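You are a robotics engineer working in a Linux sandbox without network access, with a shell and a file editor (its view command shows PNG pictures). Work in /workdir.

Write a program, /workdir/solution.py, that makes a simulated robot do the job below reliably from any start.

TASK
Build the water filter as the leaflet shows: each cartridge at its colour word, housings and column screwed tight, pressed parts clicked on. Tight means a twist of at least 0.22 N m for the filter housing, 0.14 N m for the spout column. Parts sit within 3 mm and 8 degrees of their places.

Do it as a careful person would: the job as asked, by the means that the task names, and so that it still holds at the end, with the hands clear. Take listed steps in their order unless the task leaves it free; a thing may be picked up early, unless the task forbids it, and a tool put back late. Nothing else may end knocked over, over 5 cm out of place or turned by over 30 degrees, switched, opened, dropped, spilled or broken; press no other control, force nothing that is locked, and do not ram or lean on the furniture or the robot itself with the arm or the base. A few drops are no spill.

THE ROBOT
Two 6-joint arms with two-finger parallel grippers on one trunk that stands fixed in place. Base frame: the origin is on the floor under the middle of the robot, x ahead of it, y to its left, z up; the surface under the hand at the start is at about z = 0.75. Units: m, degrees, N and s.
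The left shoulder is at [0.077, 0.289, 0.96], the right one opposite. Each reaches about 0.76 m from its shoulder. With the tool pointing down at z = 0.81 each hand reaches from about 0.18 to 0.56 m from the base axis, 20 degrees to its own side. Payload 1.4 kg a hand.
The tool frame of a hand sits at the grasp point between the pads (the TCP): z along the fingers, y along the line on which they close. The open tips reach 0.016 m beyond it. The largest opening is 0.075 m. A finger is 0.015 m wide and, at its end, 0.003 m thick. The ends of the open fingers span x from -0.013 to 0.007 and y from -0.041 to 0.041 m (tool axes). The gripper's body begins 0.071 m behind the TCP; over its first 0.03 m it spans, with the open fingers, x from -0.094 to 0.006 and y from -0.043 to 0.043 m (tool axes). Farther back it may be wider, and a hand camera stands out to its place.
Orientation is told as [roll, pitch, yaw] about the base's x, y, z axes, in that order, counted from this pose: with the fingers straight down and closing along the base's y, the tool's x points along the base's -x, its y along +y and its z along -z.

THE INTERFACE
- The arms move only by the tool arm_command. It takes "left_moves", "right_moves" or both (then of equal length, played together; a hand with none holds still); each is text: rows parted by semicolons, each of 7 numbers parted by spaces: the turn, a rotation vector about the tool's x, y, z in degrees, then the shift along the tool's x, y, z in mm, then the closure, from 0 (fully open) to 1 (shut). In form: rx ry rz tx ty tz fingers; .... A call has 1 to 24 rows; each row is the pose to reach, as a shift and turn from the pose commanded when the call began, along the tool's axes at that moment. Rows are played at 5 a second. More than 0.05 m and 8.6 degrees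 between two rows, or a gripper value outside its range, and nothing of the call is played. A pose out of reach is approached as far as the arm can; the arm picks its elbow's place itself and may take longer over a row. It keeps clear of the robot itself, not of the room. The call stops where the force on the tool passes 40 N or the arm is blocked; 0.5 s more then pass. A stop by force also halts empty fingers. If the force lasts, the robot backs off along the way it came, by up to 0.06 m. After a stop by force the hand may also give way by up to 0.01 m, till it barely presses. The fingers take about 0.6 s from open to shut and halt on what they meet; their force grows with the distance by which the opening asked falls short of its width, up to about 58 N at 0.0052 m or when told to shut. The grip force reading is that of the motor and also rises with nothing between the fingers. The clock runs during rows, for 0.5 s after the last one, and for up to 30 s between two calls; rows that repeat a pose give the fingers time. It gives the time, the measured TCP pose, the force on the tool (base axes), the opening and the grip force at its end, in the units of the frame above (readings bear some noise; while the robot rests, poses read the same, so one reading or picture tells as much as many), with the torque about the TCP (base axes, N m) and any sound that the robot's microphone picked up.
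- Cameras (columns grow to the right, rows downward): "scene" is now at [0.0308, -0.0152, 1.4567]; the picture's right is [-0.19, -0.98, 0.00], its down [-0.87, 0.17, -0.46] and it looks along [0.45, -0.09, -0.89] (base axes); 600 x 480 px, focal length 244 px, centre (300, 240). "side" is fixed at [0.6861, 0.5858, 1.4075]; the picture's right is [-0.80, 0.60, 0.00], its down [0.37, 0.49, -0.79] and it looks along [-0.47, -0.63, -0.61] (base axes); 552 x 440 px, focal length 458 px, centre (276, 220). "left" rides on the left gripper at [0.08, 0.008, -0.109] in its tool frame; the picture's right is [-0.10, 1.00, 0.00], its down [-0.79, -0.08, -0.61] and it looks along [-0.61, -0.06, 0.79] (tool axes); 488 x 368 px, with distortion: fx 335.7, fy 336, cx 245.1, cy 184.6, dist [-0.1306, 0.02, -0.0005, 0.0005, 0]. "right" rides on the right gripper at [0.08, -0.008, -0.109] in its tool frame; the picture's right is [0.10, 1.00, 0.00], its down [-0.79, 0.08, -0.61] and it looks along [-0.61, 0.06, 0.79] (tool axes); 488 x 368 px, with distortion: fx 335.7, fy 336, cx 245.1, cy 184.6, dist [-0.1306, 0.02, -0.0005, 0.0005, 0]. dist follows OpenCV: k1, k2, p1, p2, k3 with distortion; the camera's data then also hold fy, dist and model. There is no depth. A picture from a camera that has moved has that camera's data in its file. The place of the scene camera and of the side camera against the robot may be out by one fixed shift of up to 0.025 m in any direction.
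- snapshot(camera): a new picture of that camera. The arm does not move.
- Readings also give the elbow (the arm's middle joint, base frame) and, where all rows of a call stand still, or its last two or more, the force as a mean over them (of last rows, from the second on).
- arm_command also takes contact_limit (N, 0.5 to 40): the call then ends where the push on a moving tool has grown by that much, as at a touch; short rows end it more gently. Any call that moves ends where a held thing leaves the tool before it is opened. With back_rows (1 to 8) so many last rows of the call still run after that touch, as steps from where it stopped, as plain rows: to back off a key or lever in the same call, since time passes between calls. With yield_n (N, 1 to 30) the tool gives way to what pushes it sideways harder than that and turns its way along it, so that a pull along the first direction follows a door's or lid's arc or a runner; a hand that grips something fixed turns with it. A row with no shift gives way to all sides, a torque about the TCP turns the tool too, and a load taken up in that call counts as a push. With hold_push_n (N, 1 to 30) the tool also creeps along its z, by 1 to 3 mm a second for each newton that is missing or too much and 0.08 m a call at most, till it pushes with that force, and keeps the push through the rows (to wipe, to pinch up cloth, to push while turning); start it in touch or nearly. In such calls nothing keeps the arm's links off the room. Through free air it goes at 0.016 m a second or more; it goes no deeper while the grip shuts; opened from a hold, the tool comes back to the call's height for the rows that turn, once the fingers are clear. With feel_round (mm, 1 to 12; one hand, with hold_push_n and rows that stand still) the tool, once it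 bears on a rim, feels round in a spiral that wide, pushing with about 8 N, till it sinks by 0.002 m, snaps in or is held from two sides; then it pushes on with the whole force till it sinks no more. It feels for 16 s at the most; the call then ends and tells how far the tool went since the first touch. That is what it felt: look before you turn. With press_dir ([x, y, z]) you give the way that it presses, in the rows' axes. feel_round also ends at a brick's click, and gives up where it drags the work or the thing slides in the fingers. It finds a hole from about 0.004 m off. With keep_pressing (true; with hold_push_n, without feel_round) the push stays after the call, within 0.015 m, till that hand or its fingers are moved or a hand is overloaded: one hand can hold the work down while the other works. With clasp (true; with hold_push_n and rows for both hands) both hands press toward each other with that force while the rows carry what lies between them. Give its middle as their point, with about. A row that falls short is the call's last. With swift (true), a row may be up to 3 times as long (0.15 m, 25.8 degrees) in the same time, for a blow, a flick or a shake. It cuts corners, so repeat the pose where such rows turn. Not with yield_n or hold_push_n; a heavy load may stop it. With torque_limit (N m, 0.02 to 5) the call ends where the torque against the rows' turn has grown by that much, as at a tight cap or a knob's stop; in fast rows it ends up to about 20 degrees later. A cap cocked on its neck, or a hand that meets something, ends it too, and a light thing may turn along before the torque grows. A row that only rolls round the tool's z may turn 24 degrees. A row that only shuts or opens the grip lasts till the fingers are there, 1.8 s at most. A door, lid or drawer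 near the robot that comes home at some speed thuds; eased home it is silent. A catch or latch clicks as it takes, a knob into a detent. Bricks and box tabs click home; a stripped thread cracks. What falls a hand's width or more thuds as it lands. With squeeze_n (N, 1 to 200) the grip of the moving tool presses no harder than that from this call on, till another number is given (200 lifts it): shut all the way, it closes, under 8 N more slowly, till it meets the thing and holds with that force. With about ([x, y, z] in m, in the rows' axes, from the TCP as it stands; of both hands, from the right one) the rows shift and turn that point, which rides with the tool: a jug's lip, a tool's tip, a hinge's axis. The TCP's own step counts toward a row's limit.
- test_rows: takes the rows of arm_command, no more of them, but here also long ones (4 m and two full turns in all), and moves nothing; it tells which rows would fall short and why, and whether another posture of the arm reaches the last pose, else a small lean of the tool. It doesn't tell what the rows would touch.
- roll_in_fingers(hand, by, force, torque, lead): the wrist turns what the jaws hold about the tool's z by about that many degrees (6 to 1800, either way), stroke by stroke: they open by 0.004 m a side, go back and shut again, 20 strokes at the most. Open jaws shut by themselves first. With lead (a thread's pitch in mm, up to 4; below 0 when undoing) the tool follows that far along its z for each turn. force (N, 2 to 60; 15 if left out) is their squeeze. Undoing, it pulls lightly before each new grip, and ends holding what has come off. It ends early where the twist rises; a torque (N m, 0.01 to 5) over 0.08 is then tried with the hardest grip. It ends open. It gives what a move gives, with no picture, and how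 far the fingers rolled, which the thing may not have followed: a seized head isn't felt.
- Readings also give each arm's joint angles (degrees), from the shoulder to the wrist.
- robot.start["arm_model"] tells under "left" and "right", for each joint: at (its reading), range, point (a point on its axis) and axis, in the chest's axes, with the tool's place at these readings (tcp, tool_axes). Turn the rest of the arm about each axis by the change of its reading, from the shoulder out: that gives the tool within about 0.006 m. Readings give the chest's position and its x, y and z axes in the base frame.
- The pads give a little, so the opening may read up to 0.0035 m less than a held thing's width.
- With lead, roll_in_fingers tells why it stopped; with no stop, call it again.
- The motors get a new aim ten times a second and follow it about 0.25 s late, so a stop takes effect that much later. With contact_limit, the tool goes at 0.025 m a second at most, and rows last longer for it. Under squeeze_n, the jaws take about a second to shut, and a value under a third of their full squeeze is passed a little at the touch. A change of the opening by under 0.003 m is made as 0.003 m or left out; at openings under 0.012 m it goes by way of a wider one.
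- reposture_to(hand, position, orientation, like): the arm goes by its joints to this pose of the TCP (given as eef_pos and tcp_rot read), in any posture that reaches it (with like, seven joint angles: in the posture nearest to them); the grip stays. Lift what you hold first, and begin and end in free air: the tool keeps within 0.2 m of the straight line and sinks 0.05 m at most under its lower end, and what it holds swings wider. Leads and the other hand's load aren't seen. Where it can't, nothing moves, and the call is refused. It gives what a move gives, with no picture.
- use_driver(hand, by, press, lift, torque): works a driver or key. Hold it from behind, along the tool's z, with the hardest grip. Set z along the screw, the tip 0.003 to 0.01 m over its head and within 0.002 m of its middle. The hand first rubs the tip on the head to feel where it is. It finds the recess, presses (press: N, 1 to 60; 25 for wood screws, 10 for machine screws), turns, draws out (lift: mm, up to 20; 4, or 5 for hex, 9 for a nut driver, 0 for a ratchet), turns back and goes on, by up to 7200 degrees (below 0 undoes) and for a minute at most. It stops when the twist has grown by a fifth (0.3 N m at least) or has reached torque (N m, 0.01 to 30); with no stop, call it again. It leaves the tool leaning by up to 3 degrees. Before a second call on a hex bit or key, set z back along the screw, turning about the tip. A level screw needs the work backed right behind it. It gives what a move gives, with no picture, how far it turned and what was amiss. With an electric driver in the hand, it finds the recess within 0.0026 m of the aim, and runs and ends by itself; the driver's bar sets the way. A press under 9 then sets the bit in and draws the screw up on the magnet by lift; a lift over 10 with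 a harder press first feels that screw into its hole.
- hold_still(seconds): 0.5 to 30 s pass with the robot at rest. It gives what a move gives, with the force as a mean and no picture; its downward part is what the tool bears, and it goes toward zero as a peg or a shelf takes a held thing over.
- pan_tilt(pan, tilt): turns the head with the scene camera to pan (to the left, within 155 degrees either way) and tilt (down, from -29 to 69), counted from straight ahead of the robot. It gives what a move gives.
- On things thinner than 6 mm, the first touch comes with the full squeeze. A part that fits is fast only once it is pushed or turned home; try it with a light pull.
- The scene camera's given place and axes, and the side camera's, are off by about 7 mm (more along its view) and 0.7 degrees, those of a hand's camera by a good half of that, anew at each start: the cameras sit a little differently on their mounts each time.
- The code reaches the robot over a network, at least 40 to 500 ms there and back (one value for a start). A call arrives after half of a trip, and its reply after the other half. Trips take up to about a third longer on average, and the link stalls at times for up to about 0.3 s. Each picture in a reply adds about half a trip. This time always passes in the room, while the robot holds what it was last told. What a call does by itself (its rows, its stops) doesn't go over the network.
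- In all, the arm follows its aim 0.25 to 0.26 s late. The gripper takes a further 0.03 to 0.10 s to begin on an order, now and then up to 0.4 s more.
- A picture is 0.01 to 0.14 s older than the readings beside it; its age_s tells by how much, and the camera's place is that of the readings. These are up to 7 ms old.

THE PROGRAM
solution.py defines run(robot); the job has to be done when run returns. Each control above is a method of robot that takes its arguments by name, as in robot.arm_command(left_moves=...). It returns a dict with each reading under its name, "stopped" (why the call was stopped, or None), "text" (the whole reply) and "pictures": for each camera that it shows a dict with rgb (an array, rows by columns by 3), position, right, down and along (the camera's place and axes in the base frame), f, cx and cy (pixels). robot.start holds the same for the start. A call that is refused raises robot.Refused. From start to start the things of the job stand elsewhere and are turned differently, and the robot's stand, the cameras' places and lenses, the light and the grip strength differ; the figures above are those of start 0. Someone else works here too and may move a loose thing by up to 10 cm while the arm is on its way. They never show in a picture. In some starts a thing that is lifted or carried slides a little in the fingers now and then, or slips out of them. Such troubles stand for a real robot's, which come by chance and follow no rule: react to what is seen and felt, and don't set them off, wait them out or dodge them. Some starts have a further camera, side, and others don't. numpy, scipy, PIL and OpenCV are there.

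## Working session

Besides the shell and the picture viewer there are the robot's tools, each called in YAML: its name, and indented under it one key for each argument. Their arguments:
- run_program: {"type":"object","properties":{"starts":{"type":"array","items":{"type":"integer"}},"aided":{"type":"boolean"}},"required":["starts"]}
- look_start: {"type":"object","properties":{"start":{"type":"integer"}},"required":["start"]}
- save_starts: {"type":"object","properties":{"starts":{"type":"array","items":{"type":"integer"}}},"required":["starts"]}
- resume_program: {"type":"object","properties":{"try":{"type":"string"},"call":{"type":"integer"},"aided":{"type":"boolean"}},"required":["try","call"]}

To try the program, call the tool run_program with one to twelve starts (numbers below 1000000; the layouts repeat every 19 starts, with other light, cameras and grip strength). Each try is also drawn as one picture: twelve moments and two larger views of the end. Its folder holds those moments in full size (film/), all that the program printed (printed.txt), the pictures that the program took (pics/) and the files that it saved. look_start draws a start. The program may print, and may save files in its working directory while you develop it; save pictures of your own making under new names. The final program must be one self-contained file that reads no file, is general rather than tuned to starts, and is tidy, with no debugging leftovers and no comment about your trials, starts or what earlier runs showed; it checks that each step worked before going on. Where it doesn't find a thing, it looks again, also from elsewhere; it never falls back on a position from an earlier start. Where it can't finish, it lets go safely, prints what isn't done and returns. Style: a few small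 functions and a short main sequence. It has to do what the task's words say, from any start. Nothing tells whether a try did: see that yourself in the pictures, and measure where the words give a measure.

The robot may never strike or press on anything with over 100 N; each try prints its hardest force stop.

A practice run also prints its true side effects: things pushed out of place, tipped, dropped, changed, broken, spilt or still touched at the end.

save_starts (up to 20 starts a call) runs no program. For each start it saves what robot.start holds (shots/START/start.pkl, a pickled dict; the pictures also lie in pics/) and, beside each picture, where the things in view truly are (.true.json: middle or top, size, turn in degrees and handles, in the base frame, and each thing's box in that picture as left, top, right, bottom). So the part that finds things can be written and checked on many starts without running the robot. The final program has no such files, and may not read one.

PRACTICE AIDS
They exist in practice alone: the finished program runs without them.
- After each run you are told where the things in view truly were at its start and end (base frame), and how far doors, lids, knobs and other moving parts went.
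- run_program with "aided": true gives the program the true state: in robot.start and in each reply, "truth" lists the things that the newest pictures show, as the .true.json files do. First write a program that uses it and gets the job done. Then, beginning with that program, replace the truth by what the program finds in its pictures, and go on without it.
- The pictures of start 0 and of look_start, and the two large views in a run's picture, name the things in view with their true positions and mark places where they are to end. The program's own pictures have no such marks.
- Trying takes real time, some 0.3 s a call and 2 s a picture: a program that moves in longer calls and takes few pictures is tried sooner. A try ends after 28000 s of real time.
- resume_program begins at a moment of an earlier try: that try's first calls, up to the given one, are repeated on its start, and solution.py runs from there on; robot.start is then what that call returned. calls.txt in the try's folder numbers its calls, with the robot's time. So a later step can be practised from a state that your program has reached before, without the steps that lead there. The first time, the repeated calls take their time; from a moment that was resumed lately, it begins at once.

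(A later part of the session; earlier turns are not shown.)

```bash
cd /workdir; cat src/f_shapes.py src/g_find.py
```

```text
# ---------------------------------------------------------------- the parts' shapes

# Two chroma figures and their tolerance; how red, green and blue change on leaving the colour (0: any way);
# and the brightness, against the bright parts of a picture, at which a pixel surely hasn't and surely has it.
Colour = namedtuple('Colour', 'red green tolerance cue shade', defaults=((0, 0, 0), (-1, 0)))
BLUE = Colour(-.14, -.23, .13, (1.1, 0, -.7))
ORANGE = Colour(.3, .14, .11, (-1, 1, 0))
RED = Colour(.5, 0, .2, (-1, 1, 0))
GREEN = Colour(-.27, .19, .16, (1.3, -1.3, 0))
BLACK = Colour(0, -.02, .12, (.58, .58, .58), (.45, .3))
WHITE = Colour(.01, .02, .08, shade=(.27, .4))
PALE = Colour(0, 0, .08, shade=(.12, .25))
MIRROR = Colour(0, 0, 9)
CLEAR = None


class Shape:
    """Upright drums (bottom, top, radius, colour) and tubes (centre line, radius, colour), in millimetres.
    The uppermost drum may have a bevel, and the last tube a dark bore at its end."""

    def __init__(self, drums=(), tubes=(), bevel=0, bore=0):
        self.bore = bore * MM
        self.bevels = np.r_[np.zeros(len(drums))[1:], bevel * MM]
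        self.drums = [(low * MM, high * MM, radius * MM, colour) for low, high, radius, colour in drums]
        self.tubes = [(np.array(line) * MM, radius * MM, colour) for line, radius, colour in tubes]
        pieces = [(np.vstack([circle(UP * z, radius, 0, 12)[0] for z in (low, high)]), colour) for low, high, radius, colour in self.drums]
        pieces += [(np.vstack([line[k:k + 4] + way * radius for way in (*np.eye(3), *-np.eye(3))]), colour)
                   for line, radius, colour in self.tubes for k in range(0, len(line) - 1, 3)]
        self.corners = np.vstack([corners for corners, _ in pieces])
        self.bodies = [corners for corners, colour in pieces if colour is not CLEAR]
        self.height, self.hidden = self.corners[:, 2].max(), -1
        self.keyed, self.tall = bool(drums and tubes), self.height > 40 * MM
        self.core = Shape(drums) if self.keyed else self
        self.radius = norm(self.core.corners[:, :2], axis=1).max()
        self.slender = not tubes and self.height > 2.5 * self.radius

    def postures(self, point):
        """The poses in which the shape may rest with its middle over this point: standing and, if it is slender, lying."""
        count = int(np.pi * self.height / (6 * MM)) | 1 if self.slender else 0
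        lying = frame(turn(1, np.pi / 2), (-self.height / 2, 0, self.radius))
        return [flat(*point)] + [flat(*point, 2 * np.pi * k / count) @ lying for k in range(count)]

    def sunk(self, depth):
        """The same shape, of which nothing shows below this height."""
        shape = copy.copy(self)
        shape.hidden = depth
        return shape

    def front(self):
        """The same shape, of which only the nozzle or hook shows."""
        shape = copy.copy(self)
        shape.drums = [(*drum[:3], CLEAR) for drum in self.drums]
        return shape

    def visible(self, points, eye):
        rays = points[:, None] + unit(eye - points)[:, None] * np.geomspace(MM, .12, 24)[:, None]
        away, z = np.hypot(rays[..., 0], rays[..., 1]), rays[..., 2]
        hits = [(z > low - 1e-5) & (z < high + 1e-5) & (away < np.minimum(radius, radius - bevel + high - z) - MM / 10)
                for (low, high, radius, _), bevel in zip(self.drums, self.bevels)]
        for line, radius, _ in self.tubes * self.keyed:
            ahead = np.linspace(line[:-1], line[1:], 4).reshape(-1, 3) - points[:, None]
            along = (ahead * unit(eye - points)[:, None]).sum(2)
            hits.append((along > 4 * radius) & ((ahead ** 2).sum(2) - along ** 2 < radius ** 2))
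        return (points[:, 2] > self.hidden) & ~np.hstack([np.zeros((len(points), 1), bool), *hits]).any(1)

    def blocks(self, T):
        """The room that the shape takes at the pose T."""
        rods = [(UP * low, UP * high, radius) for low, high, radius, _ in self.drums]
        rods += [(line[0], line[-1] * [1, 1, 0] + UP * line[:, 2].max(), radius) for line, radius, _ in self.tubes]
        rods = rods if self.drums else [(UP * self.height, UP * self.height, self.radius)]
        return [block(*carry(T, [a, b]), radius, radius * norm(np.cross(T[:3, :3] @ unit(b - a), UP))) for a, b, radius in rods]

    def outline(self, eye):
        """The edges that show from the point eye."""
        lines, tubes = [], list(self.tubes)
        for k, ((low, high, radius, colour), bevel) in enumerate(zip(self.drums, self.bevels)):
            if colour is CLEAR:
                continue
            count = 24 if radius > 8 * MM else 12
            points, along, out, cue = circle(UP * high, radius - bevel, colour.cue, count)
            far = (out @ eye < 0)[:, None]
            points += far * (((eye - points) * (out + UP)).sum(1, keepdims=True) > 0) * (out - UP) * bevel
            covered = k + 1 < len(self.drums) and self.drums[k + 1][2] > radius - MM
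            lines.append((points, along, np.tile(UP, (count, 1)), cue) if covered else (points, along, out, cue * far * steep(eye, high)))
            if k == 0 or any(colour.cue):
                lines.append(circle(UP * low, radius, colour.cue, count))
            if high - low > 7 * MM:
                count = 3 + int((high - low) / (12 * MM))
                tubes.append((np.linspace(low + 2 * MM, high - 2 * MM, count)[:, None] * UP, radius, colour))
        for line, radius, colour in tubes:
            along, toward = unit(np.gradient(line, axis=0)), eye - line
            toward -= along * (toward * along).sum(1, keepdims=True)
            for side in (-1, 1):
                out = unit(side * np.cross(along, unit(toward)) + toward * radius / (toward ** 2).sum(1, keepdims=True))
                lines.append((line + out * radius, along, out, np.ones((len(line), 3)) * colour.cue))
        outline = join(lines)
        shown = self.visible(outline[0], eye)
        outline = tuple(column[shown] for column in outline)
        if self.bore and unit(eye - self.tubes[-1][0][-1])[0] > .3:
            points, along, out, cue = circle(0, self.bore, BRIGHTER, 12)
            outline = join([outline, (points[:, ::-1] + self.tubes[-1][0][-1], along[:, ::-1], out[:, ::-1], cue)])
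        return outline

    def skin(self, eye):
        """Points on the faces that show from the point eye, by colour."""
        facing = np.arctan2(eye[1], eye[0]) + np.array([-.6, 0, .6])
        facing = np.c_[np.cos(facing), np.sin(facing), np.zeros(3)]
        patches = [(line + unit(eye - line) * radius, colour) for line, radius, colour in self.tubes]
        for low, high, radius, colour in self.drums:
            wall = [facing * radius + UP * (low + (high - low) * t) for t in (.3, .7)] * int(high - low > 7 * MM)
            top = [circle(UP * (high + MM / 50), radius * .65, 0, 6)[0]] * int(steep(eye, high) or not wall)
            patches.append((np.vstack(wall + top), colour))
        skins = {colour: np.vstack([points for points, other in patches if other == colour]) for _, colour in patches}
        skins = [(points[self.visible(points, eye)], colour) for colour, points in skins.items() if colour not in (CLEAR, MIRROR)]
        return [skin for skin in skins if len(skin[0])]


def steep(eye, height):
    """Whether a glossy level face at this height shows the eye its own colour rather than its surroundings."""
    return eye[2] - height > .55 * norm(eye[:2])


def arc(x, z, radius, start, end, count):
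    return [(x + radius * np.cos(a), 0, z + radius * np.sin(a)) for a in rad(np.linspace(start, end, count))]


def cartridge(colour):
    return Shape([(0, 94, 19.1, colour), (94, 100, 19.3, PALE), (100, 108.3, 6, PALE)], bevel=.4)


# How many there are; the levels for the fingertips; the squeeze; how far it goes into what takes it, and how high over
# the deck it then sits; and for a part with a front, the headings that the hand may have against it and how far it
# leans forward on its peg.
Part = namedtuple('Part', 'shape count levels squeeze entry seat turns lean', defaults=(0, (0,), 0))
WALL = 25.8
PARTS = {
    'housing': Part(Shape([(0, 13.2, 27.4, BLUE), (13.2, 115.4, 26.5, CLEAR), (115.4, 133, 16.8, BLUE)], bevel=2), 3, (69, 118), 35, 10, 4),
    'orange cartridge': Part(cartridge(ORANGE), 1, (50, 66, 82), 30, 19),
    'black cartridge': Part(cartridge(BLACK), 1, (50, 66, 82), 30, 19),
    'white cartridge': Part(cartridge(WHITE), 1, (50, 66, 82), 30, 19),
    'cap': Part(Shape([(0, 14, 11.8, BLUE)], bevel=1.2), 3, (4,), 25, 8, 100),
    'knob': Part(Shape([(0, 18.9, 13.2, GREEN)], bevel=2.2), 1, (5, 8), 50, 9.5),
    'limiter': Part(Shape([(0, 19.4, 6.2, RED)], bevel=.8), 1, (10,), 20, 11.2),
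    'seal': Part(Shape(tubes=[([(x, z, 2) for x, _, z in arc(0, 0, WALL, 0, 350, 36)], 2.15, BLACK)]), 3, (0,), 8, 5, 14, (0, 180)),
    'column': Part(Shape([(0, 54.6, 14.8, MIRROR), (54.6, 60, 9.5, PALE), (60, 72.8, 5.3, PALE)], bevel=.4), 1, (34, 42), 30, 11.2),
    'elbow': Part(Shape([(0, 34, 14.5, PALE), (34, 37, 12, PALE)],
                        [([(x, 0, 29) for x in xs], radius, PALE) for xs, radius in (((16, 18), 5.6), ((22, 23.5, 25), 4.9), ((27, 27.9), 4.1))],
                        bore=2.5),
                  1, (14, 22), 50, 11.2, 0, (180, 170, 190, 160, 200, 150, 210, 0, 15, -15)),
    'strainer': Part(Shape([(0, 19.3, 6.5, PALE)], bevel=.2), 1, (10,), 20, 11.2),
    'spout': Part(Shape([(0, 27, 9.6, MIRROR), (27, 29.5, 7, PALE), (29.5, 62, 4.1, MIRROR)],
                        [(arc(21, 67.5, 21, 180, 90, 7) + [(x, 0, 88.5) for x in range(25, 47, 4)] + arc(50, 75.5, 13, 90, 0, 8)
                          + [(63, 0, z) for z in (72, 69, 66, 63)], 4, MIRROR)]), 1, (46,), 50, 13, 60, (180, 0), 3.3),
}

# ---------------------------------------------------------------- finding shapes in pictures

def likeness(view, colour):
    """How well each pixel has this colour, from 0 to 255. The dark grey fingers give the white balance."""
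    if colour not in view.maps:
        fingers = np.zeros(view.grey.shape, np.uint8)
        for piece in view.gripper[[1, 4]]:
            cv2.fillConvexPoly(fingers, cv2.convexHull(piece.round().astype(np.int32)), 1)
        grey = view.rgb[(fingers > 0) & (view.grey < np.percentile(view.grey[fingers > 0], 70))].mean(0) + 3
        r, g, b = np.moveaxis(view.rgb * grey.mean() / grey, 2, 0)
        total = r + g + b
        red, green, shade = (r - g) / (total + 12), (g - b) / (total + 12), total / np.percentile(total[::3, ::3], 90)
        like = np.exp(-((red - colour.red) ** 2 + (green - colour.green) ** 2) ** 2 / colour.tolerance ** 4)
        view.maps[colour] = np.uint8(255 * like * np.clip((shade - colour.shade[0]) / (colour.shade[1] - colour.shade[0]), 0, 1))
    return view.maps[colour]


def edge_maps(view):
    """For eight directions, one below the other: how surely an edge across that direction runs by each pixel."""
    if 'edges' not in view.maps:
        rgb = cv2.GaussianBlur(view.rgb, (0, 0), .7)
        gx, gy = (cv2.Sobel(rgb, -1, *d) / 8 / (rgb.mean(2, keepdims=True) + 15) for d in ((1, 0), (0, 1)))
        across = [norm(gx * np.cos(a) + gy * np.sin(a), axis=2) for a in np.arange(8, dtype=np.float32) * np.pi / 8]
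        maps = [np.clip((across[k] - 1.5 * across[k - 4] - .005) / .04, 0, 1) for k in range(8)]
        view.maps['edges'] = cv2.dilate(np.uint8(255 * np.vstack(maps)), np.ones((3, 3)))
    return view.maps['edges']


def colour_score(view, shape, T, shifts):
    """For each shift of the pose T, how well the worst of the shape's colours suits the picture, outside the hand's shadow."""
    scores = [np.ones(len(shifts))]
    for points, colour in shape.skin(carry(inv(T), view.pose[:3, 3])):
        pixels, seen = view.sight(points, T, shifts)
        seen &= (carry(T, points) - view.tool[:3, 3]) @ view.tool[:3, 2] + (shifts @ view.tool[:3, 2])[:, None] > -20 * MM
        scores.append(((sample(likeness(view, colour), pixels) * seen).sum(1) / 255 + .4) / (seen.sum(1) + .5))
    return np.min(scores, 0)


def edge_score(view, shape, T, shifts):
    """For each shift of the pose T, how much of the shape's outline is there and how much of it is in sight."""
    outline = shape.outline(carry(inv(T), view.pose[:3, 3]))
    way = (np.arctan2(*view.normals(outline, T).T[::-1]) * 8 / np.pi).round() % 8
    pixels, seen = view.sight(outline[0], T, shifts)
    pixels[..., 1] += way * len(view.grey)
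    return (sample(edge_maps(view), pixels) * seen).sum(1) / 255 / (seen.sum(1) + 3), seen.mean(1)


def weight(view, T):
    """How much a view tells of a thing at the pose T."""
    return min(1, (.3 / norm(view.pose[:3, 3] - T[:3, 3])) ** 2)


def grid(cells, step):
    line = (np.arange(cells) - (cells - 1) / 2) * step
    return np.array([(x, y, 0) for x in line for y in line])


def scan(views, shape, T, tiles, cells=30, step=3 * MM):
    """How well the shape suits all the views at each place of a grid of tiles round the pose T: shifts and scores."""
    shifts = grid(cells, step)
    middles = (np.moveaxis(np.indices((*tiles, 1)), 0, -1)[:, :, 0] - np.subtract((*tiles, 1), 1) / 2) * cells * step
    total, weights = np.zeros((2, tiles[0] * cells, tiles[1] * cells))
    for view in views:
        score, share = np.zeros((2, *total.shape))
        for i, j in np.ndindex(*tiles):
            at, tile = frame(p=middles[i, j]) @ T, np.s_[i * cells:(i + 1) * cells, j * cells:(j + 1) * cells]
            seen = view.sight(UP[None] * shape.height / 2, at, shifts)[1][:, 0] if weight(view, at) > .3 else [0]
            if np.mean(seen) > .1:
                suits = colour_score(view, shape, at, shifts)
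                edges, seen = edge_score(view, shape, at, shifts) if (suits * seen).max() > .3 else (0, seen)
                score[tile], share[tile] = np.reshape([suits * edges, seen ** 2 * weight(view, at)], (2, cells, cells))
        total += cv2.dilate(score, np.ones((3, 3))) * share
        weights += share
    score = cv2.GaussianBlur(total / (weights + .5), (0, 0), .7)
    shifts = (middles[:, None, :, None] + shifts.reshape(cells, 1, cells, 3)).reshape(*total.shape, 3)
    return shifts, score - cv2.GaussianBlur(score, (0, 0), 24 * MM / step)


def best_heading(views, shape, T):
    """The pose T, turned so that the shape's nozzle or hook suits the views best."""
    def suits(T):
        found = [(edge_score(view, shape, T, grid(5, 1.5 * MM)), weight(view, T)) for view in views]
        return sum((edges * seen).max() * share for (edges, seen), share in found)

    return max((T @ flat(0, 0, 0, rad(degrees)) for degrees in range(0, 360, 6)), key=suits)


def agreement(view, shape, T, level=False):
    """How well a shape's edges, or its level ones alone, are met in a picture, and how much of them is in sight."""
    lines = shape.outline(carry(inv(T), view.pose[:3, 3]))
    pixels, normals, contrast = view.edges(lines, T, 3)
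    seen = np.isfinite(contrast)
    if level:
        seen &= abs((normals * unit(view.project(lines[0] + UP * MM, T) - view.project(lines[0], T))).sum(1)) > .6
    misses = ((view.project(lines[0], T) - pixels) * normals).sum(1)
    edges = np.minimum(contrast / .12, 1) * np.exp(-(misses / (.8 + .1 / norm(view.pose[:3, 3] - T[:3, 3]))) ** 2)
    return edges[seen].sum() / (seen.sum() + 3), seen.mean()


def fit(view, shape, T, doubt, guess):
    """Fits a shape, expected at the pose T, to a picture. Gives the pose, how well it suits and how much is in sight."""
    def match(T, reach):
        return edge_matches(view, shape.outline(carry(inv(T), view.pose[:3, 3])), T, reach)

    T = T @ twist(adjust(view, T, doubt, match, (8, 4, 2), guess)[0])
    edges, seen = agreement(view, shape, T)
    return T, edges * colour_score(view, shape, T, grid(1, 0))[0], seen


def sharpness(view, shape, T):
    """How much of a shape's outline lies on edges that stand out from what is right beside them."""
    outline = shape.outline(carry(inv(T), view.pose[:3, 3]))
    (pixels, seen), normals = view.sight(outline[0], T), view.normals(outline, T)
    profile = sample(view.rgb, pixels[:, None] + np.arange(-4.5, 4.6, .75)[:, None] * normals[:, None])
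    change = norm(profile[:, 2:] - profile[:, :-2], axis=2) / (profile.mean((1, 2))[:, None] + 15)
    return np.clip((change[:, 4:7].max(1) - change[:, [0, 1, -2, -1]].mean(1)) / .1, 0, 1)[seen].sum() / (seen.sum() + 3)


def fit_front(view, shape, T, doubt, guess):
    """Fits a shape as fit does, but tries the headings near the guess's at which its nozzle or hook seems to show."""
    def worth(found):
        return found[1] + 3 * sharpness(view, front, found[0]) - .7 * abs(heading(inv(guess) @ found[0])) ** .5

    angles, front = rad(np.arange(-24, 25)), shape.front()
    scores = [max(sharpness(view, front, swivelled(guess, angle) @ frame(p=(0, y * MM, 0))) for y in (-.5, 0, .5)) for angle in angles]
    scores, likely = np.convolve(scores, (.25, .5, .25), 'same'), [0]
    for _ in range(4):
        likely.append(angles[scores.argmax()])
        scores[abs(angles - likely[-1]) < rad(3.5)] = 0
    return max((fit(view, shape, swivelled(T, angle), doubt, swivelled(guess, angle)) for angle in likely), key=worth)
```

```bash
cd /workdir; cat src/h_bench.py
```

```text
# ---------------------------------------------------------------- what stands on the table

BOX = np.array(list(itertools.product((-125, 125), (-63, 63), (0, 30)))) * MM
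TRAY = TABLE + 3.7 * MM
SEEN = .2
# Places (x, y to the hand's own side), pitch and yaw from which a hand sees its half of the table.
SURVEY = ((.44, .05, 20, -90), (.34, .05, 10, -60), (.28, .15, 20, 60), (.28, .25, 20, 60), (.44, .25, 20, 90), (.52, .22, 35, 10),
          (.5, .38, 35, 0), (.34, .35, 20, 90), (.28, .35, 20, -60), (.24, .45, 10, -30), (.46, .46, 25, -45), (.24, .25, -5, 0))
# Pitches, and swings away from the arm's own heading, from which a hand looks at a point.
LOOKS = ((10, 0), (30, 0), (10, 50), (40, 30), (5, -50), (20, -35), (25, 60), (45, -25), (50, 0), (35, -50),
         (-10, 25), (0, 90), (0, -90), (-20, -30), (-25, 0))


def world():
    return np.eye(4)


def apart(A, B):
    return norm(A[:2, 3] - B[:2, 3])


def backdrop(x, y):
    """The room behind the work that the hands keep out of: for the leaflet's sloping stand and for all that is farther back."""
    slope = [block((x + .17 + .04 * k, y - .14, TABLE), (x + .17 + .04 * k, y - .5, TABLE), .05, .022 * (k + 1)) for k in range(6)]
    return slope + [block((x + .44, -1, TABLE), (x + .44, 1, TABLE), .2, .5)]


class Thing:
    """A part, at its pose in the frame of what carries it: the table, the base or a hand."""

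    def __init__(self, kind, T):
        self.kind, self.part, self.shape = kind, PARTS[kind], PARTS[kind].shape
        self.carrier, self.local, self.mounted, self.failed, self.turned = world, T, False, [], 0

    def put(self, T, carrier=None):
        self.carrier = carrier or self.carrier
        self.local = inv(self.carrier()) @ T

    def pose(self):
        return self.carrier() @ self.local

    def middle(self):
        return carry(self.pose(), UP * self.shape.height / 2)

    def top(self):
        return carry(self.pose(), self.shape.corners)[:, 2].max()

    def lies(self):
        return self.pose()[2, 2] < .5

    def under(self, T, shape):
        """Whether this thing stands under or inside that shape at the pose T."""
        return apart(self.pose(), T) < 15 * MM and self.top() < T[2, 3] + shape.height


class Bench:
    """The hands, the base and the parts: where they are, and how to see them and get by them."""

    def __init__(self, robot):
        self.rig, self.things, self.vacant, self.phantoms, self.backdrop = Rig(), [], [], [], []
        self.hands = [Hand(robot, self.rig, side) for side in ('right', 'left')]

    def on_base(self, points):
        return (abs(carry(inv(self.rig.base()), points)[..., :2]) < BOX[-1, :2]).all(-1)

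    def base_blocks(self):
        base = self.rig.base()
        deck = [block(*carry(base, [(x * MM, y * MM, DECK) for x in (-108, 108)]), 21 * MM) for y in (-42, 0, 42)]
        collars = [block(*carry(base, [hole, hole + UP * collar(hole)[0]]), collar(hole)[2], 3 * MM) for hole in HOLES]
        return deck + collars + [block(*carry(base, [PIN, PIN]), 4 * MM, 10 * MM)]

    def obstacles(self, hand):
        if not self.things:
            return [block(UP * .89, UP * .89, 2)] + self.backdrop
        blocks = [one for thing in self.things if thing is not hand.load for one in thing.shape.blocks(thing.pose())]
        return blocks + self.base_blocks() + self.backdrop + [block(UP * .762, UP * .762, 2)]

    def move(self, hand, goal):
        """Takes a hand to the goal by the lowest route that keeps clear of everything, with the other out of the way."""
        for other in self.hands:
            if other is not hand and norm(other.pose()[:3, 3] - other.parking[:3, 3]) > .05:
                other.go(*self.route(other, other.parking))
        hand.go(*self.route(hand, goal))

    def route(self, hand, goal):
        start, balls, blocks = hand.pose(), hand.balls(), self.obstacles(hand)

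        def margin(goals):
            poses = [start] + hand.path(goals)
            gaps = np.array([hand.gap(T, blocks) for T in poses])
            way = np.cumsum([0, *norm(np.diff([carry(T, balls[::9, :3])[:, :2] for T in poses], axis=0), axis=2).max(1)])
            spare = [(gaps - np.minimum(np.minimum(gaps[0] + slope * way, gaps[-1] + slope * (way[-1] - way)), most)).min() + 3 * MM
                     for slope, most in ((.3, 22 * MM), (1.5, 45 * MM))]
            wide = spare[1] / 8 if hand.load and hand.load.shape.tall else 0
            return min(spare[0], wide) - sum(not hand.reaches(T) for T in poses[1:-1]) * 4 * MM

        def via(T, z):
            return hand.nearest(raised(T, z - T[2, 3])) if z > T[2, 3] + 5 * MM else None

        best = margin([goal]), [goal]
        for z in np.arange(min(start[2, 3], goal[2, 3]) + .02, 1.1, .02):
            if best[0] < 0:
                goals = [T for T in (via(start, z), via(goal, z), goal) if T is not None]
                best = max(best, (margin(goals), goals), key=lambda route: route[0])
        if best[0] < -4*MM: say('   ROUTE margin %.1f'%(best[0]*1000), [T[:3,3] for T in best[1]])
        return best[1]

    def mask(self, view, T=None, shape=None):
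        """Tells a view what may hide this shape at the pose T or, with none, what may hide the base."""
        others = [thing for thing in self.things if thing.kind != 'seal'
                  and (T is None or not thing.under(raised(T, 9 * MM), shape))]
        beside_base = T is not None and carry(T, shape.corners)[:, 2].min() < TABLE + DECK - 12 * MM
        bodies = [carry(thing.pose(), body) for thing in others for body in thing.shape.bodies]
        view.mask(bodies + [carry(self.rig.base(), BOX)] * int(beside_base))

    def measure(self, view, thing, doubt, shifts=(), hidden=-1):
        """Fits a thing to a view from where it should be, and from the likeliest of these shifts away from there.
        Gives its pose and how well that suits."""
        T, shape, core = thing.pose(), thing.shape, thing.shape.core.sunk(hidden)
        self.mask(view, T, shape)
        starts = [T]
        if len(shifts):
            scores = colour_score(view, core, T, shifts) * edge_score(view, core, T, shifts)[0]
            for _ in range(3):
                starts.append(frame(p=shifts[scores.argmax()]) @ T)
                scores[norm(shifts - shifts[scores.argmax()], axis=1) < 5 * MM] = 0
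        if not shape.drums:
            starts = starts[:2] + [T @ twist([np.cos(a) / 6, np.sin(a) / 6, 0, 0, 0, 0]) for T in starts[:2] for a in range(6)]
        T, quality, seen = max((fit(view, core, thing.pose(), doubt, guess) for guess in starts), key=lambda found: found[1])
        if shape.keyed:
            T, quality, seen = fit_front(view, shape, thing.pose(), doubt, T)
        fitted(view, thing, T, quality, seen)
        return T, quality * min(seen / (.25 if len(shifts) else .1), 1)

    def see_base(self, view):
        """Fits the base: freely where its print shows that it has been pushed, else close to where it was."""
        rig, base, state = self.rig, self.rig.base(), copy.deepcopy((self.rig.x, self.rig.P))
        self.mask(view)
        rig.loosen_base(8, 4)
        seen = rig.see_base(view, (12, 5, 3, 2), base) and differ(base, rig.base(), 3, 1.2)
        if not seen:
            rig.x, rig.P = state
            view.pose = rig.camera(view.hand)
            rig.loosen_base(1, .4)
            seen = rig.see_base(view)
        say('    base',seen,deg(inv(base)@self.rig.base())[2:5])
        return seen

    def vantages(self, hand, point):
        """Poses from which the hand's camera sees this point, as low as is safe."""
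        middle = point + unit((hand.root[:3, 3] - point) * [1, 1, 0]) * min(.04, max(point[0] - .25, 0))
        blocks = self.obstacles(hand)
        for pitch, swing in LOOKS:
            R = tool(middle, pitch, hand.azimuth(middle) + swing * hand.outward)[:3, :3]
            eye, ray = R @ [.08, 0, -.109], R @ [-.35, 0, .937]
            poses = (frame(R, middle - eye + ray * (height + eye[2]) / ray[2]) for height in (.12, .15, .18, .21, .24))
            poses = (T for T in poses if not behind_trunk(T[:3, 3] + eye, point - [.025, 0, .015]) and hand.reaches(T)
                     and hand.gap(T, blocks) > 15 * MM)
            yield from itertools.islice(poses, 1)

    def find_base(self, hand):
        """Looks for the base, first where it was last seen."""
        spots = [np.array([x, y, TABLE + DECK]) for x, y in ((.47, -.09), (.36, -.05), (.55, -.1), (.45, .1), (.45, -.25))]
        spots = [self.rig.base()[:3, 3] + UP * DECK] * 3 * self.rig.found + spots * 2
        for count in range(12):
            poses = list(self.vantages(hand, spots.pop(0)))
            if not poses:
                continue
            self.move(hand, poses[count % min(len(poses), 3)])
            view = hand.look()
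            if self.things and self.see_base(view):
                return
            if self.things and count == 2:
                self.rig.loosen_base(60, 15)
            if not self.things or count >= 2:
                found, likeliest = self.rig.find_base(view)
                say('  find_base', hand.side, found, likeliest[:2,3], hand.aligned)
                if found:
                    return
                spots.insert(count % 2, likeliest[:3, 3] + UP * DECK)
        raise Mishap('the base was not found')

    def calibrate(self, hand):
        """Learns the errors of an arm by looking at the base from several sides."""
        self.find_base(hand)
        good = 0
        for T in list(self.vantages(hand, self.rig.base()[:3, 3] + UP * DECK)) * 2:
            if good < 5:
                self.move(hand, T)
                pre=inv(hand.pose())@self.rig.base()
                good += self.rig.see_base(hand.look(), (10, 4, 2))
                say('  cal',good,hand.aligned,deg(pre@inv(inv(hand.pose())@self.rig.base())))
        if good < 3:
            raise Mishap('the base was not seen well enough')

    def survey(self, hand, jitter=0):
        """Views of the hand's half of the table."""
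        views, hand.opening = [], 0
        for x, y, pitch, yaw in SURVEY:
            T = tool((x, y * hand.outward, .96), pitch, yaw * hand.outward + jitter)
            if hand.reaches(T) and hand.gap(T, self.obstacles(hand)) > 15 * MM:
                self.move(hand, T)
                views.append(hand.look())
                if not self.things:
                    self.rig.see_base(views[-1])
        return views

    def take_stock(self):
        """Finds the base, calibrates both arms on it and finds the parts."""
        views = []
        self.rig.forget()
        for hand in self.hands:
            hand.aligned, hand.opening = False, OPEN
            self.calibrate(hand)
            self.backdrop = backdrop(*self.rig.base()[:2, 3])
            views += self.survey(hand)
        self.rig.pin(lambda x: x[48:])
        for kind in PARTS:
            self.detect(views, kind)

    def candidates(self, views, shape, middle, tiles, fallen):
        """Things of this shape that the views seem to show, with their scores. One that may have fallen is also sought
        lying, and on the base's deck."""
        bodies, base = [carry(thing.pose(), thing.shape.corners) for thing in self.things], self.rig.base()
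        floors = [((*middle, TRAY if shape.drums else TRAY + 5 * MM), tiles, False), ((*base[:2, 3], TABLE + DECK), (3, 3), True)]
        for point, tiles, on_deck in floors[:1 + fallen]:
            for view in views:
                view.pose = self.rig.tool(view.hand.side, view.q) @ self.rig.mount(view.hand)
                view.mask(bodies + [carry(base, BOX)] * (not on_deck))
            for k, T in enumerate(shape.postures(point)[:None if fallen else 1]):
                shifts, scores = scan(views, shape.core, T, tiles)
                peaks = (scores == cv2.dilate(scores, np.ones((3, 3)))) & (scores > .08) & (self.on_base(point + shifts) == on_deck)
                for shift, score in zip(shifts[peaks], scores[peaks]):
                    yield score * (.8 if k else 1) * (.8 if on_deck else 1), frame(p=shift) @ T

    def detect(self, views, kind, middle=(.47, 0), tiles=(8, 15), leniency=1):
        """Adds the things of this kind that the views show and that are missing."""
        def worth(score, thing):
            return score * .6 ** sum(norm(phantom.middle() - thing.middle()) < 15 * MM for phantom in phantoms)

        def in_the_way(other, thing):
            room = max(other.shape.radius + shape.radius - 8 * MM, 15 * MM)
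            return (other.kind == kind or not other.mounted) and norm((other.middle() - thing.middle())[:2]) < room

        shape, phantoms = PARTS[kind].shape, [phantom for phantom in self.phantoms if phantom.kind == kind]
        least = .14 if kind in ('housing', 'orange cartridge', 'cap', 'knob', 'limiter') else .26
        found = [(score, Thing(kind, T)) for score, T in self.candidates(views, shape, middle, tiles, bool(phantoms))]
        for score, thing in sorted(found, key=lambda one: -worth(*one)):
            if self.missing(kind) and worth(score, thing) > least * leniency and not any(in_the_way(other, thing) for other in self.things):
                if shape.keyed:
                    thing.put(best_heading([view for view in views if view.sight(thing.middle()[None])[1][0]], shape, thing.pose()))
                thing.failed = [pose for phantom in phantoms for pose in phantom.failed]
                self.things.append(thing)
                say('  found', kind, '%.2f'%score, (thing.middle()*1000).round(), round(np.degrees(heading(thing.pose()))), 'LYING' if thing.lies() else '')
        if self.missing(kind): say('  MISSING', kind)

    def missing(self, kind):
        return sum(thing.kind == kind for thing in self.things) < PARTS[kind].count

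    @contextlib.contextmanager
    def wary_of(self, thing):
        """Meanwhile keeps the hands above wherever this thing may have got to."""
        top = [*thing.middle()[:2], TRAY + thing.shape.height]
        self.backdrop.append(block(top, top, .15))
        try:
            yield
        finally:
            self.backdrop.pop()

    def loose(self, kind):
        """The things of this kind that are yet to be mounted. With none at hand it looks for them, ever more widely."""
        def found():
            return [thing for thing in self.things if thing.kind == kind and not thing.mounted]

        for lost in [phantom for phantom in self.phantoms if phantom.kind == kind and self.missing(kind)][-1:]:
            with self.wary_of(lost):
                self.detect(self.look_round(lost.middle()), kind, lost.middle()[:2], (4, 4))
        for jitter, leniency in (15, .9), (-15, .6):
            if not found():
                self.detect([view for hand in self.hands for view in self.survey(hand, jitter)], kind, leniency=leniency)
        if not found():
            raise Unfinished(f'no {kind} was found')
        return found()

    def nearer(self, point):
        return min(self.hands, key=lambda hand: norm(point - hand.root[:3, 3]))

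    def look_round(self, point):
        """Views of the table round a point."""
        hand = self.nearer(point)
        views, hand.opening = [], 0
        for k, (x, y) in enumerate(point[:2] + [(0, 0), (.06, .06), (.06, -.06), (-.05, -.06), (-.05, .06)]):
            poses = list(self.vantages(hand, np.array([max(x, .2), y, TABLE + DECK])))
            if poses:
                self.move(hand, poses[k % len(poses)])
                views.append(hand.look())
        return views

    def lose(self, thing):
        """Forgets a thing that is not where it should be."""
        thing.put(thing.pose(), world)
        self.things.remove(thing)
        self.phantoms.append(thing)
        for hand in self.hands:
            hand.load = None if hand.load is thing else hand.load
```

```bash
cd /workdir; cat src/i_plan.py src/k_job.py src/dev.py
```

```text
# ---------------------------------------------------------------- choosing how to hold a part

# The tool's pose in the part's frame, the height of the fingertips there, the part's width, and what speaks against it.
Grip = namedtuple('Grip', 'frame level width cost')
Plan = namedtuple('Plan', 'cost hand grip poses')
PITCHES = -27, -20, -15, -10, 0, 10, 20, 27, 34, 41, 48, 55, 62
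ROOM = 17 * MM


def pitch_cost(pitch):
    return ((pitch - 18) / 20) ** 2


def pad_height(pitch):
    """How many millimetres the middle of the pads is above the fingertips."""
    return 6 * np.cos(rad(pitch)) + 6.5 * abs(np.sin(rad(pitch)))


def wall_grip(radius, level, pitch, turn, cost=0):
    """A grip on the wall of a ring, at the ring's +y side."""
    side = 1 if abs(turn) < 90 else -1
    T = flat(0, 0, 0, rad(turn)) @ tool((0, side * radius * MM, level * MM), pitch) @ frame(p=(-pitch / 7 * MM, 0, -16 * MM))
    return Grip(T, level * MM, 4.3 * MM, pitch_cost(pitch) + cost)


@functools.cache
def grips(kind):
    part, found = PARTS[kind], []
    for (rank, level), pitch, turn in itertools.product(enumerate(part.levels), PITCHES, part.turns):
        if kind == 'seal':
            found.append(wall_grip(WALL, level, pitch, turn))
            continue
        height = level + pad_height(pitch)
        width = 2 * next(radius for _, high, radius, _ in part.shape.drums if high > level * MM)
        cost = pitch_cost(pitch) + rank * (4 if kind == 'housing' else 1) + (np.sin(rad(turn)) / .35) ** 2
        found.append(Grip(tool(UP * height * MM, pitch, turn) @ frame(p=(0, 0, -10 * MM)), level * MM, width, cost))
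    return found


@functools.cache
def lying_grips(kind, righting=False):
    """Grips on a lying part: all, or those from over its top end, with which it can be stood up."""
    shape, found = PARTS[kind].shape, []
    along, pose = .58 * shape.height, shape.postures((0, 0, 0))[1]
    width = 2 * next(radius for _, high, radius, _ in shape.drums if high > along)
    for pitch, turn in itertools.product((-36, -31, *PITCHES[:-1]), (0, 180)):
        height = max(shape.radius - 2 * MM, pad_height(pitch) * MM)
        T = inv(pose) @ tool((along - shape.height / 2, 0, height), pitch, turn) @ frame(p=(0, 0, -10 * MM))
        found.append(Grip(T, along - 9 * MM, width, pitch_cost(pitch) / 4))
    return [grip for grip in found if not righting or grip.frame[2, 2] < -.4]


class Site:
    """A pose at which a thing is gripped or let go, and what stands round it. The hand has to reach it from above,
    with the thing at least as high as rise, turned by each of the swings and pushing with this force. A round thing
    may have any heading. Seals lie on rails that run from front to back, and the fingers have to miss those."""

    def __init__(self, bench, thing, T, rise=0, swings=(0,), force=0, keyed=False):
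        self.thing, self.T, self.rise, self.swings, self.force, self.known = thing, T, rise, swings, force, {}
        self.keyed = keyed or thing.shape.keyed or T[2, 2] < .5
        self.on_rails = thing.kind == 'seal' and not bench.on_base(T[:3, 3])
        others = [other for other in bench.things if other is not thing and not other.under(T, thing.shape)]
        self.beside = [one for other in others for one in other.shape.blocks(other.pose())] + bench.backdrop
        self.below = [block(UP * TABLE, UP * TRAY, 2)]
        (self.below if bench.on_base(T[:3, 3]) else self.beside).extend(bench.base_blocks())

    def cost(self, hand, grip, T):
        low = T @ grip.frame
        high = above(low, max(self.rise, clear_of(self.thing, grip)))
        q, width = [hand.joints(low), hand.joints(high)], min(grip.width + ROOM, OPEN)
        room = min(hand.room(one, width) for one in np.linspace(*q, 4)) / MM
        if room <= -5 or low[1, 3] * hand.outward < -.25:
            return np.inf
        balls, wrist, q = gripper_balls(round(width, 3)), wrist_balls(q[0]), np.degrees(q)
        gap = min(clearance(low, balls, self.beside), clearance(low, balls[54:], self.below), clearance(hand.root, wrist, self.beside)) / MM
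        limit = np.minimum(q - np.degrees(LOW), np.degrees(HIGH) - q).min()
        failed = sum(np.exp(-(norm(low - pose) / .3) ** 2 - (apart(low, pose) / .03) ** 2) for pose in self.thing.failed)
        sight = np.linspace([*carry(high, hand.mount[:3, 3]), 0], [*carry(T, UP * self.thing.shape.height / 2), 8 * MM], 6)
        hidden = 2.5 if behind_trunk(sight[0, :3], T[:3, 3] - [self.thing.shape.radius, 0, 0]) else min(-clearance(world(), sight, self.beside) / (8 * MM), 1.5)
        rails = self.on_rails * 4 * (abs(low[1, 1]) - .3)
        weak = 5 * (self.force > 0 and hand.room(hand.pressing(low, inv(grip.frame), self.force), grip.width) <= 0)
        faults = ((15 - gap) / 4, 7 - gap, (10 - room) / 4, -room, (-41 - q[0, 2]) / 5, (-48 - q[1, 2]) / 2.5, (8 - limit) / 3,
                  abs(q[0, 4]) / 50, abs(q[0, 5]) / 80, hidden, weak, rails)
        return (np.maximum(faults, 0) ** 2).sum() + 8 * failed if gap > 0 else np.inf

    def turned(self, grip, yaw):
        """The thing's pose with which the tool has this heading."""
        angle = rad(yaw) - heading(self.T @ grip.frame)
        return self.T @ flat(0, 0, 0, angle) if self.thing.kind == 'seal' else swivelled(self.T, angle)

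    def best(self, hand, grip):
        """The least cost of this grip here, and the thing's pose for it."""
        if (hand, id(grip)) not in self.known:
            yaws = 15 * (round(hand.azimuth(self.T[:3, 3]) / 15) + np.arange(-6, 7))
            rolls = (0, -17, 17) if self.T[2, 2] < .5 and self.thing.shape.tall else (0,)
            poses = [self.T @ flat(0, 0, 0, rad(roll)) for roll in rolls] if self.keyed else [self.turned(grip, yaw) for yaw in yaws]
            costs = np.array([self.cost(hand, grip, T) for T in poses] + [np.inf] * len(self.swings))
            costs = np.max([np.roll(costs, k) for k in self.swings], 0)
            self.known[hand, id(grip)] = costs.min(), poses[costs.argmin()]
        return self.known[hand, id(grip)]


def clear_of(thing, grip):
    """How far the hand has to rise for its fingers to be well clear of the thing."""
    return thing.shape.height - grip.level + 20 * MM


def plan(bench, choices, *sites):
    """The hand and the grip that serve best at all these sites."""
    best = Plan(np.inf, None, None, None)
    for grip, hand in itertools.product(sorted(choices, key=lambda grip: grip.cost), bench.hands):
        cost, poses = grip.cost, []
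        for site in sites:
            if cost < best.cost:
                more, T = site.best(hand, grip)
                cost, poses = cost + more, poses + [T]
        if cost < best.cost:
            best = Plan(cost, hand, grip, poses)
    return best


def plan_transfer(bench, thing, target):
    """The best plan to take a thing to the target or, where no one grip will do, to a free spot on the way.
    Also tells which of these it is. A thing that lies is first stood up, or laid where it can be stood up."""
    def onward(spot):
        if spot.T[2, 2] < .5:
            return plan(bench, lying_grips(thing.kind, righting=True), spot).cost + 25
        return plan(bench, grips(thing.kind), spot, target).cost

    source, choices = Site(bench, thing, thing.pose()), (lying_grips if thing.lies() else grips)(thing.kind)
    best = plan(bench, [] if thing.lies() else choices, source, target)
    total, direct = best.cost, True
    for T in free_spots(bench, thing):
        if total > 14 and (thing.lies() or apart(T, thing.pose()) > 30 * MM) and thing.kind != 'spout':
            spot = Site(bench, thing, T)
            first = plan(bench, choices, source, spot)
            cost = first.cost + 6 + (onward(spot) if first.cost + 6 < total else 0)
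            if cost < total:
                best, total, direct = first, cost, False
    return total, best, direct


def free_spots(bench, thing):
    """Poses at which a thing can be put down: where others stood before, and on the base's deck. One that lies may be
    laid again, and need not be brought quite upright, as it then drops onto its foot."""
    shape, points = thing.shape, bench.vacant + [carry(bench.rig.base(), (x * MM, -38 * MM, DECK)) for x in (-90, 0, 75)]
    blocks = [one for other in bench.things if other is not thing for one in other.shape.blocks(other.pose())] + bench.base_blocks()[3:]
    poses = [flat(*point, rad(degrees)) for point in points if clearance(frame(p=point), np.array([[0, 0, 0, shape.radius]]), blocks) > 3 * MM
             for degrees in range(0, 360, 45 if shape.keyed else 360)]
    if not thing.lies():
        return poses
    rod = np.linspace([0, 0, 0, shape.radius], [0, 0, shape.height, shape.radius], 6)
    return ([T @ frame(turn(1, rad(side * (4 if shape.tall else 14)))) for T in poses for side in (-1, 1)]
            + [T for point in bench.vacant for T in shape.postures(point)[1::5 if shape.tall else 1]
               if clearance(T, rod, blocks + bench.base_blocks()) > 5 * MM])


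def plan_strokes(bench, thing):
    """The hand, the grip, the thing's pose at the start and the angle of the longest stroke that turns it."""
    site, best = Site(bench, thing, thing.pose()), (-np.inf,)
    for hand, grip in itertools.product(bench.hands, grips(thing.kind)):
        poses = [site.turned(grip, hand.azimuth(site.T[:3, 3]) + yaw) for yaw in range(90, -91, -10)]
        costs = [site.cost(hand, grip, T) for T in poses]
        for first, last in itertools.combinations(range(len(poses)), 2):
            worth = 6 * np.log(min(last - first, 14)) - max(costs[first:last + 1]) / 2 - grip.cost / 4 + grip.level / (10 * MM)
            if worth > best[0] and last - first <= 14:
                best = worth, hand, grip, poses[first], 10 * (last - first)
    if len(best) == 1:
        raise Mishap(f'there is no room to turn the {thing.kind}')
    return best[1:]


# ---------------------------------------------------------------- the job

def leaflet(rig):
    """The parts and their places on the base, in the leaflet's order."""
    colours = 'white cartridge', 'black cartridge', 'orange cartridge'
    sockets = sorted(range(3), key=lambda k: carry(rig.base(), SOCKETS[k])[1])
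    return ([('seal', SOCKETS[k]) for k in sockets] + [(colours[k], SOCKETS[k]) for k in sockets]
            + [(kind, SOCKETS[k]) for kind in ('cap', 'housing') for k in sockets]
            + [('strainer', INLET), ('limiter', OUTLET), ('elbow', INLET), ('column', OUTLET), ('knob', PIN), ('spout', OUTLET)])


def persist(bench, action, *arguments):
    """Does a step, and tries again after a mishap."""
    for attempt in range(6):
        try:
            if attempt:
                recover(bench, keep=attempt % 2 or arguments[:1] == ('spout',))
            return action(bench, *arguments)
        except Mishap as mishap:
            say('  MISHAP', mishap)
            trouble = mishap
    raise Unfinished(trouble)


def run(robot):
    bench, steps = Bench(robot), None
    try:
        persist(bench, Bench.take_stock)
        steps = leaflet(bench.rig)
        while steps:
            kind, place = steps[0]
            mark(bench, steps)
            persist(bench, mount, kind, flat(*place + UP * PARTS[kind].seat * MM, -np.pi / 2))
            steps.pop(0)
    except Unfinished as trouble:
        print(f'Stopped: {trouble}. Not mounted:', ', '.join(kind for kind, _ in steps) if steps else 'all parts')
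        with contextlib.suppress(Mishap):
            recover(bench, keep=False)
    for hand in bench.hands:
        with contextlib.suppress(Mishap):
            hand.go(*bench.route(hand, hand.parking))


import resource,pickle,time,traceback
np.set_printoptions(precision=1,suppress=True,linewidth=200)
LOG=[];_out=open('dev.txt','w');TIGHT=lambda *a:None;ONLY=None;STOP=None;BLOB=None;SPY=[]
def say(*a): print(*a,file=_out,flush=True)
def deg(T): x=untwist(T);return np.r_[np.degrees(x[:3]),x[3:]*1000].round(1)
def about(T):
    yaw=np.arctan2(T[1,1],T[0,1])-np.pi/2;z=turn(2,-yaw)@T[:3,2]
    return 'p%d y%d'%(round(np.degrees(np.arctan2(z[0],-z[2]))),round((np.degrees(yaw)+180)%360-180))
def extra(r):
    return {k:str(v)[:90] for k,v in r.items() if not(k.startswith(('left_','right_','chest','head','stopped')) or k in('text','time_s','truth','pictures') or 'allow a turn' in k or 'so far' in k)}
class Spy:
    def __init__(s,robot): s.r=robot;s.start=robot.start;s.Refused=robot.Refused;s.n=0;s.last=robot.start;s.truth=robot.start.get('truth',[]);SPY.append(s)
    def __getattr__(s,name):
        def call(**k):
            s.n+=1;r=getattr(s.r,name)(**k);s.truth=r.get('truth',s.truth)
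            if name=='snapshot': s.pic=r['pictures'][k['camera']]
            else:
                s.last=r;o={a:b for a,b in k.items() if not a.endswith('_moves')}
                LOG.append(('call',s.n,name,k,{a:b for a,b in r.items() if a not in('pictures','truth','text')}))
                if (r.get('stopped') and 'torque grew' not in r['stopped']) or extra(r): say('   #%d %.0fs'%(s.n,r['time_s']),o or '',(r.get('stopped') or '')[:90],extra(r) or '')
            return r
        return call
_look=Hand.look;_rgb=open('rgb.bin','wb')
def look(h):
    v=_look(h);v.n=h.robot.n;p=dict(h.robot.pic);rgb=p.pop('rgb');p['at']=_rgb.tell(),rgb.shape;_rgb.write(np.ascontiguousarray(rgb).tobytes());_rgb.flush();v.rec=dict(pic=p,q=h.q.copy(),mount=h.mount,x=h.rig.x.copy(),P=h.rig.P.copy(),width=h.width,truth=h.robot.truth,fits=[],things=[(t.kind,t.pose(),t.mounted) for t in BENCH[0].things])
    LOG.append(('snap',h.robot.n,h.side,v.rec));return v
Hand.look=look
def fitted(view,thing,T,quality,seen):
    view.rec['fits'].append((thing.kind,thing.pose(),T,quality,view.pose.copy()))
    say('    #%d fit'%view.n,thing.kind[:9],'held' if view.hand.load is thing else '','q %.2f seen %.2f'%(quality,seen),deg(inv(thing.pose())@T)[:3],((T-thing.pose())[:3,3]*1000).round(1),'z %.1f'%(T[2,3]*1000))
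def TRUE(name,p):
    c=[t for t in SPY[0].truth if name in t['name']]
    return min(c,key=lambda t:norm(np.array(t['centre'][:2])-p[:2])) if c else {}
def SEALS(thing): t=TRUE('seal',thing.pose()[:3,3]);return t and (t['tilt'],t['foot_top_z'])
VN={}
def VAR(hand,name,options):
    VN[name]=VN.get(name,int(abs(SPY[0].start['left_eef_pos'][0]*1e4+SPY[0].start['right_eef_pos'][1]*1e4)))+1;o=options[VN[name]%len(options)];say('    VAR',name,o);return o
BENCH=[];_init=Bench.__init__
def init(b,robot): _init(b,robot);BENCH.append(b)
Bench.__init__=init
HK=('asked','way','read','q','opening','trusted','aligned','aim','mount','width')
def mark(b,steps):
    n=SPY[0].n;car=lambda t:'base' if t.carrier==b.rig.base else 'world'
    th=lambda L:[(t.kind,car(t),t.local,t.mounted) for t in L]
    LOG.append(('mark',n,dict(x=b.rig.x.copy(),P=b.rig.P.copy(),hands=[{k:copy.deepcopy(getattr(h,k)) for k in HK} for h in b.hands],things=th(b.things),vacant=list(b.vacant),left=len(steps))))
    say('MARK',n,'t=%.0f'%SPY[0].last['time_s'],'step',19-len(steps) if not ONLY else 0,steps[0][0],'cpu %.0f'%time.process_time())
    if STOP and 19-len(steps)>=STOP: raise Unfinished('dev stop')
def restore(b,d):
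    b.rig.x,b.rig.P,b.rig.found=d['x'].copy(),d['P'].copy(),True;b.vacant=list(d['vacant']);b.things=[]
    for h,s in zip(b.hands,d['hands']): vars(h).update(s)
    for kind,car,local,mounted in d['things']:
        t=Thing(kind,local);t.carrier=b.rig.base if car=='base' else world;t.mounted=mounted;b.things.append(t)
_run=run
def run(robot):
    global leaflet
    spy=Spy(robot)
    if BLOB:
        spy.n,d,start=pickle.loads(zlib.decompress(base64.b85decode(BLOB)));spy.start=spy.last=start;_leaflet=leaflet
        Bench.take_stock=lambda b:restore(b,d);leaflet=lambda rig:_leaflet(rig)[-d['left']:]
    elif ONLY:
        _leaflet=leaflet;leaflet=lambda rig:[_leaflet(rig)[k-1] for k in ONLY]
    if not BLOB: LOG.append(('start',{k:v for k,v in robot.start.items() if k.startswith(('left_','right_','time'))}|{'pictures':{s:{k:v for k,v in robot.start['pictures'][s].items() if k!='rgb'} for s in('left','right')}}))
    try: _run(spy)
    except Exception: say(traceback.format_exc());print('EXC')
    say('END',spy.n,'t=%.0f'%spy.last['time_s'],'cpu %.0f'%time.process_time(),'rss',resource.getrusage(0).ru_maxrss//1000)
    if BLOB: LOG.append(('start',start))
    pickle.dump(LOG,open('log.pkl','wb'))
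```

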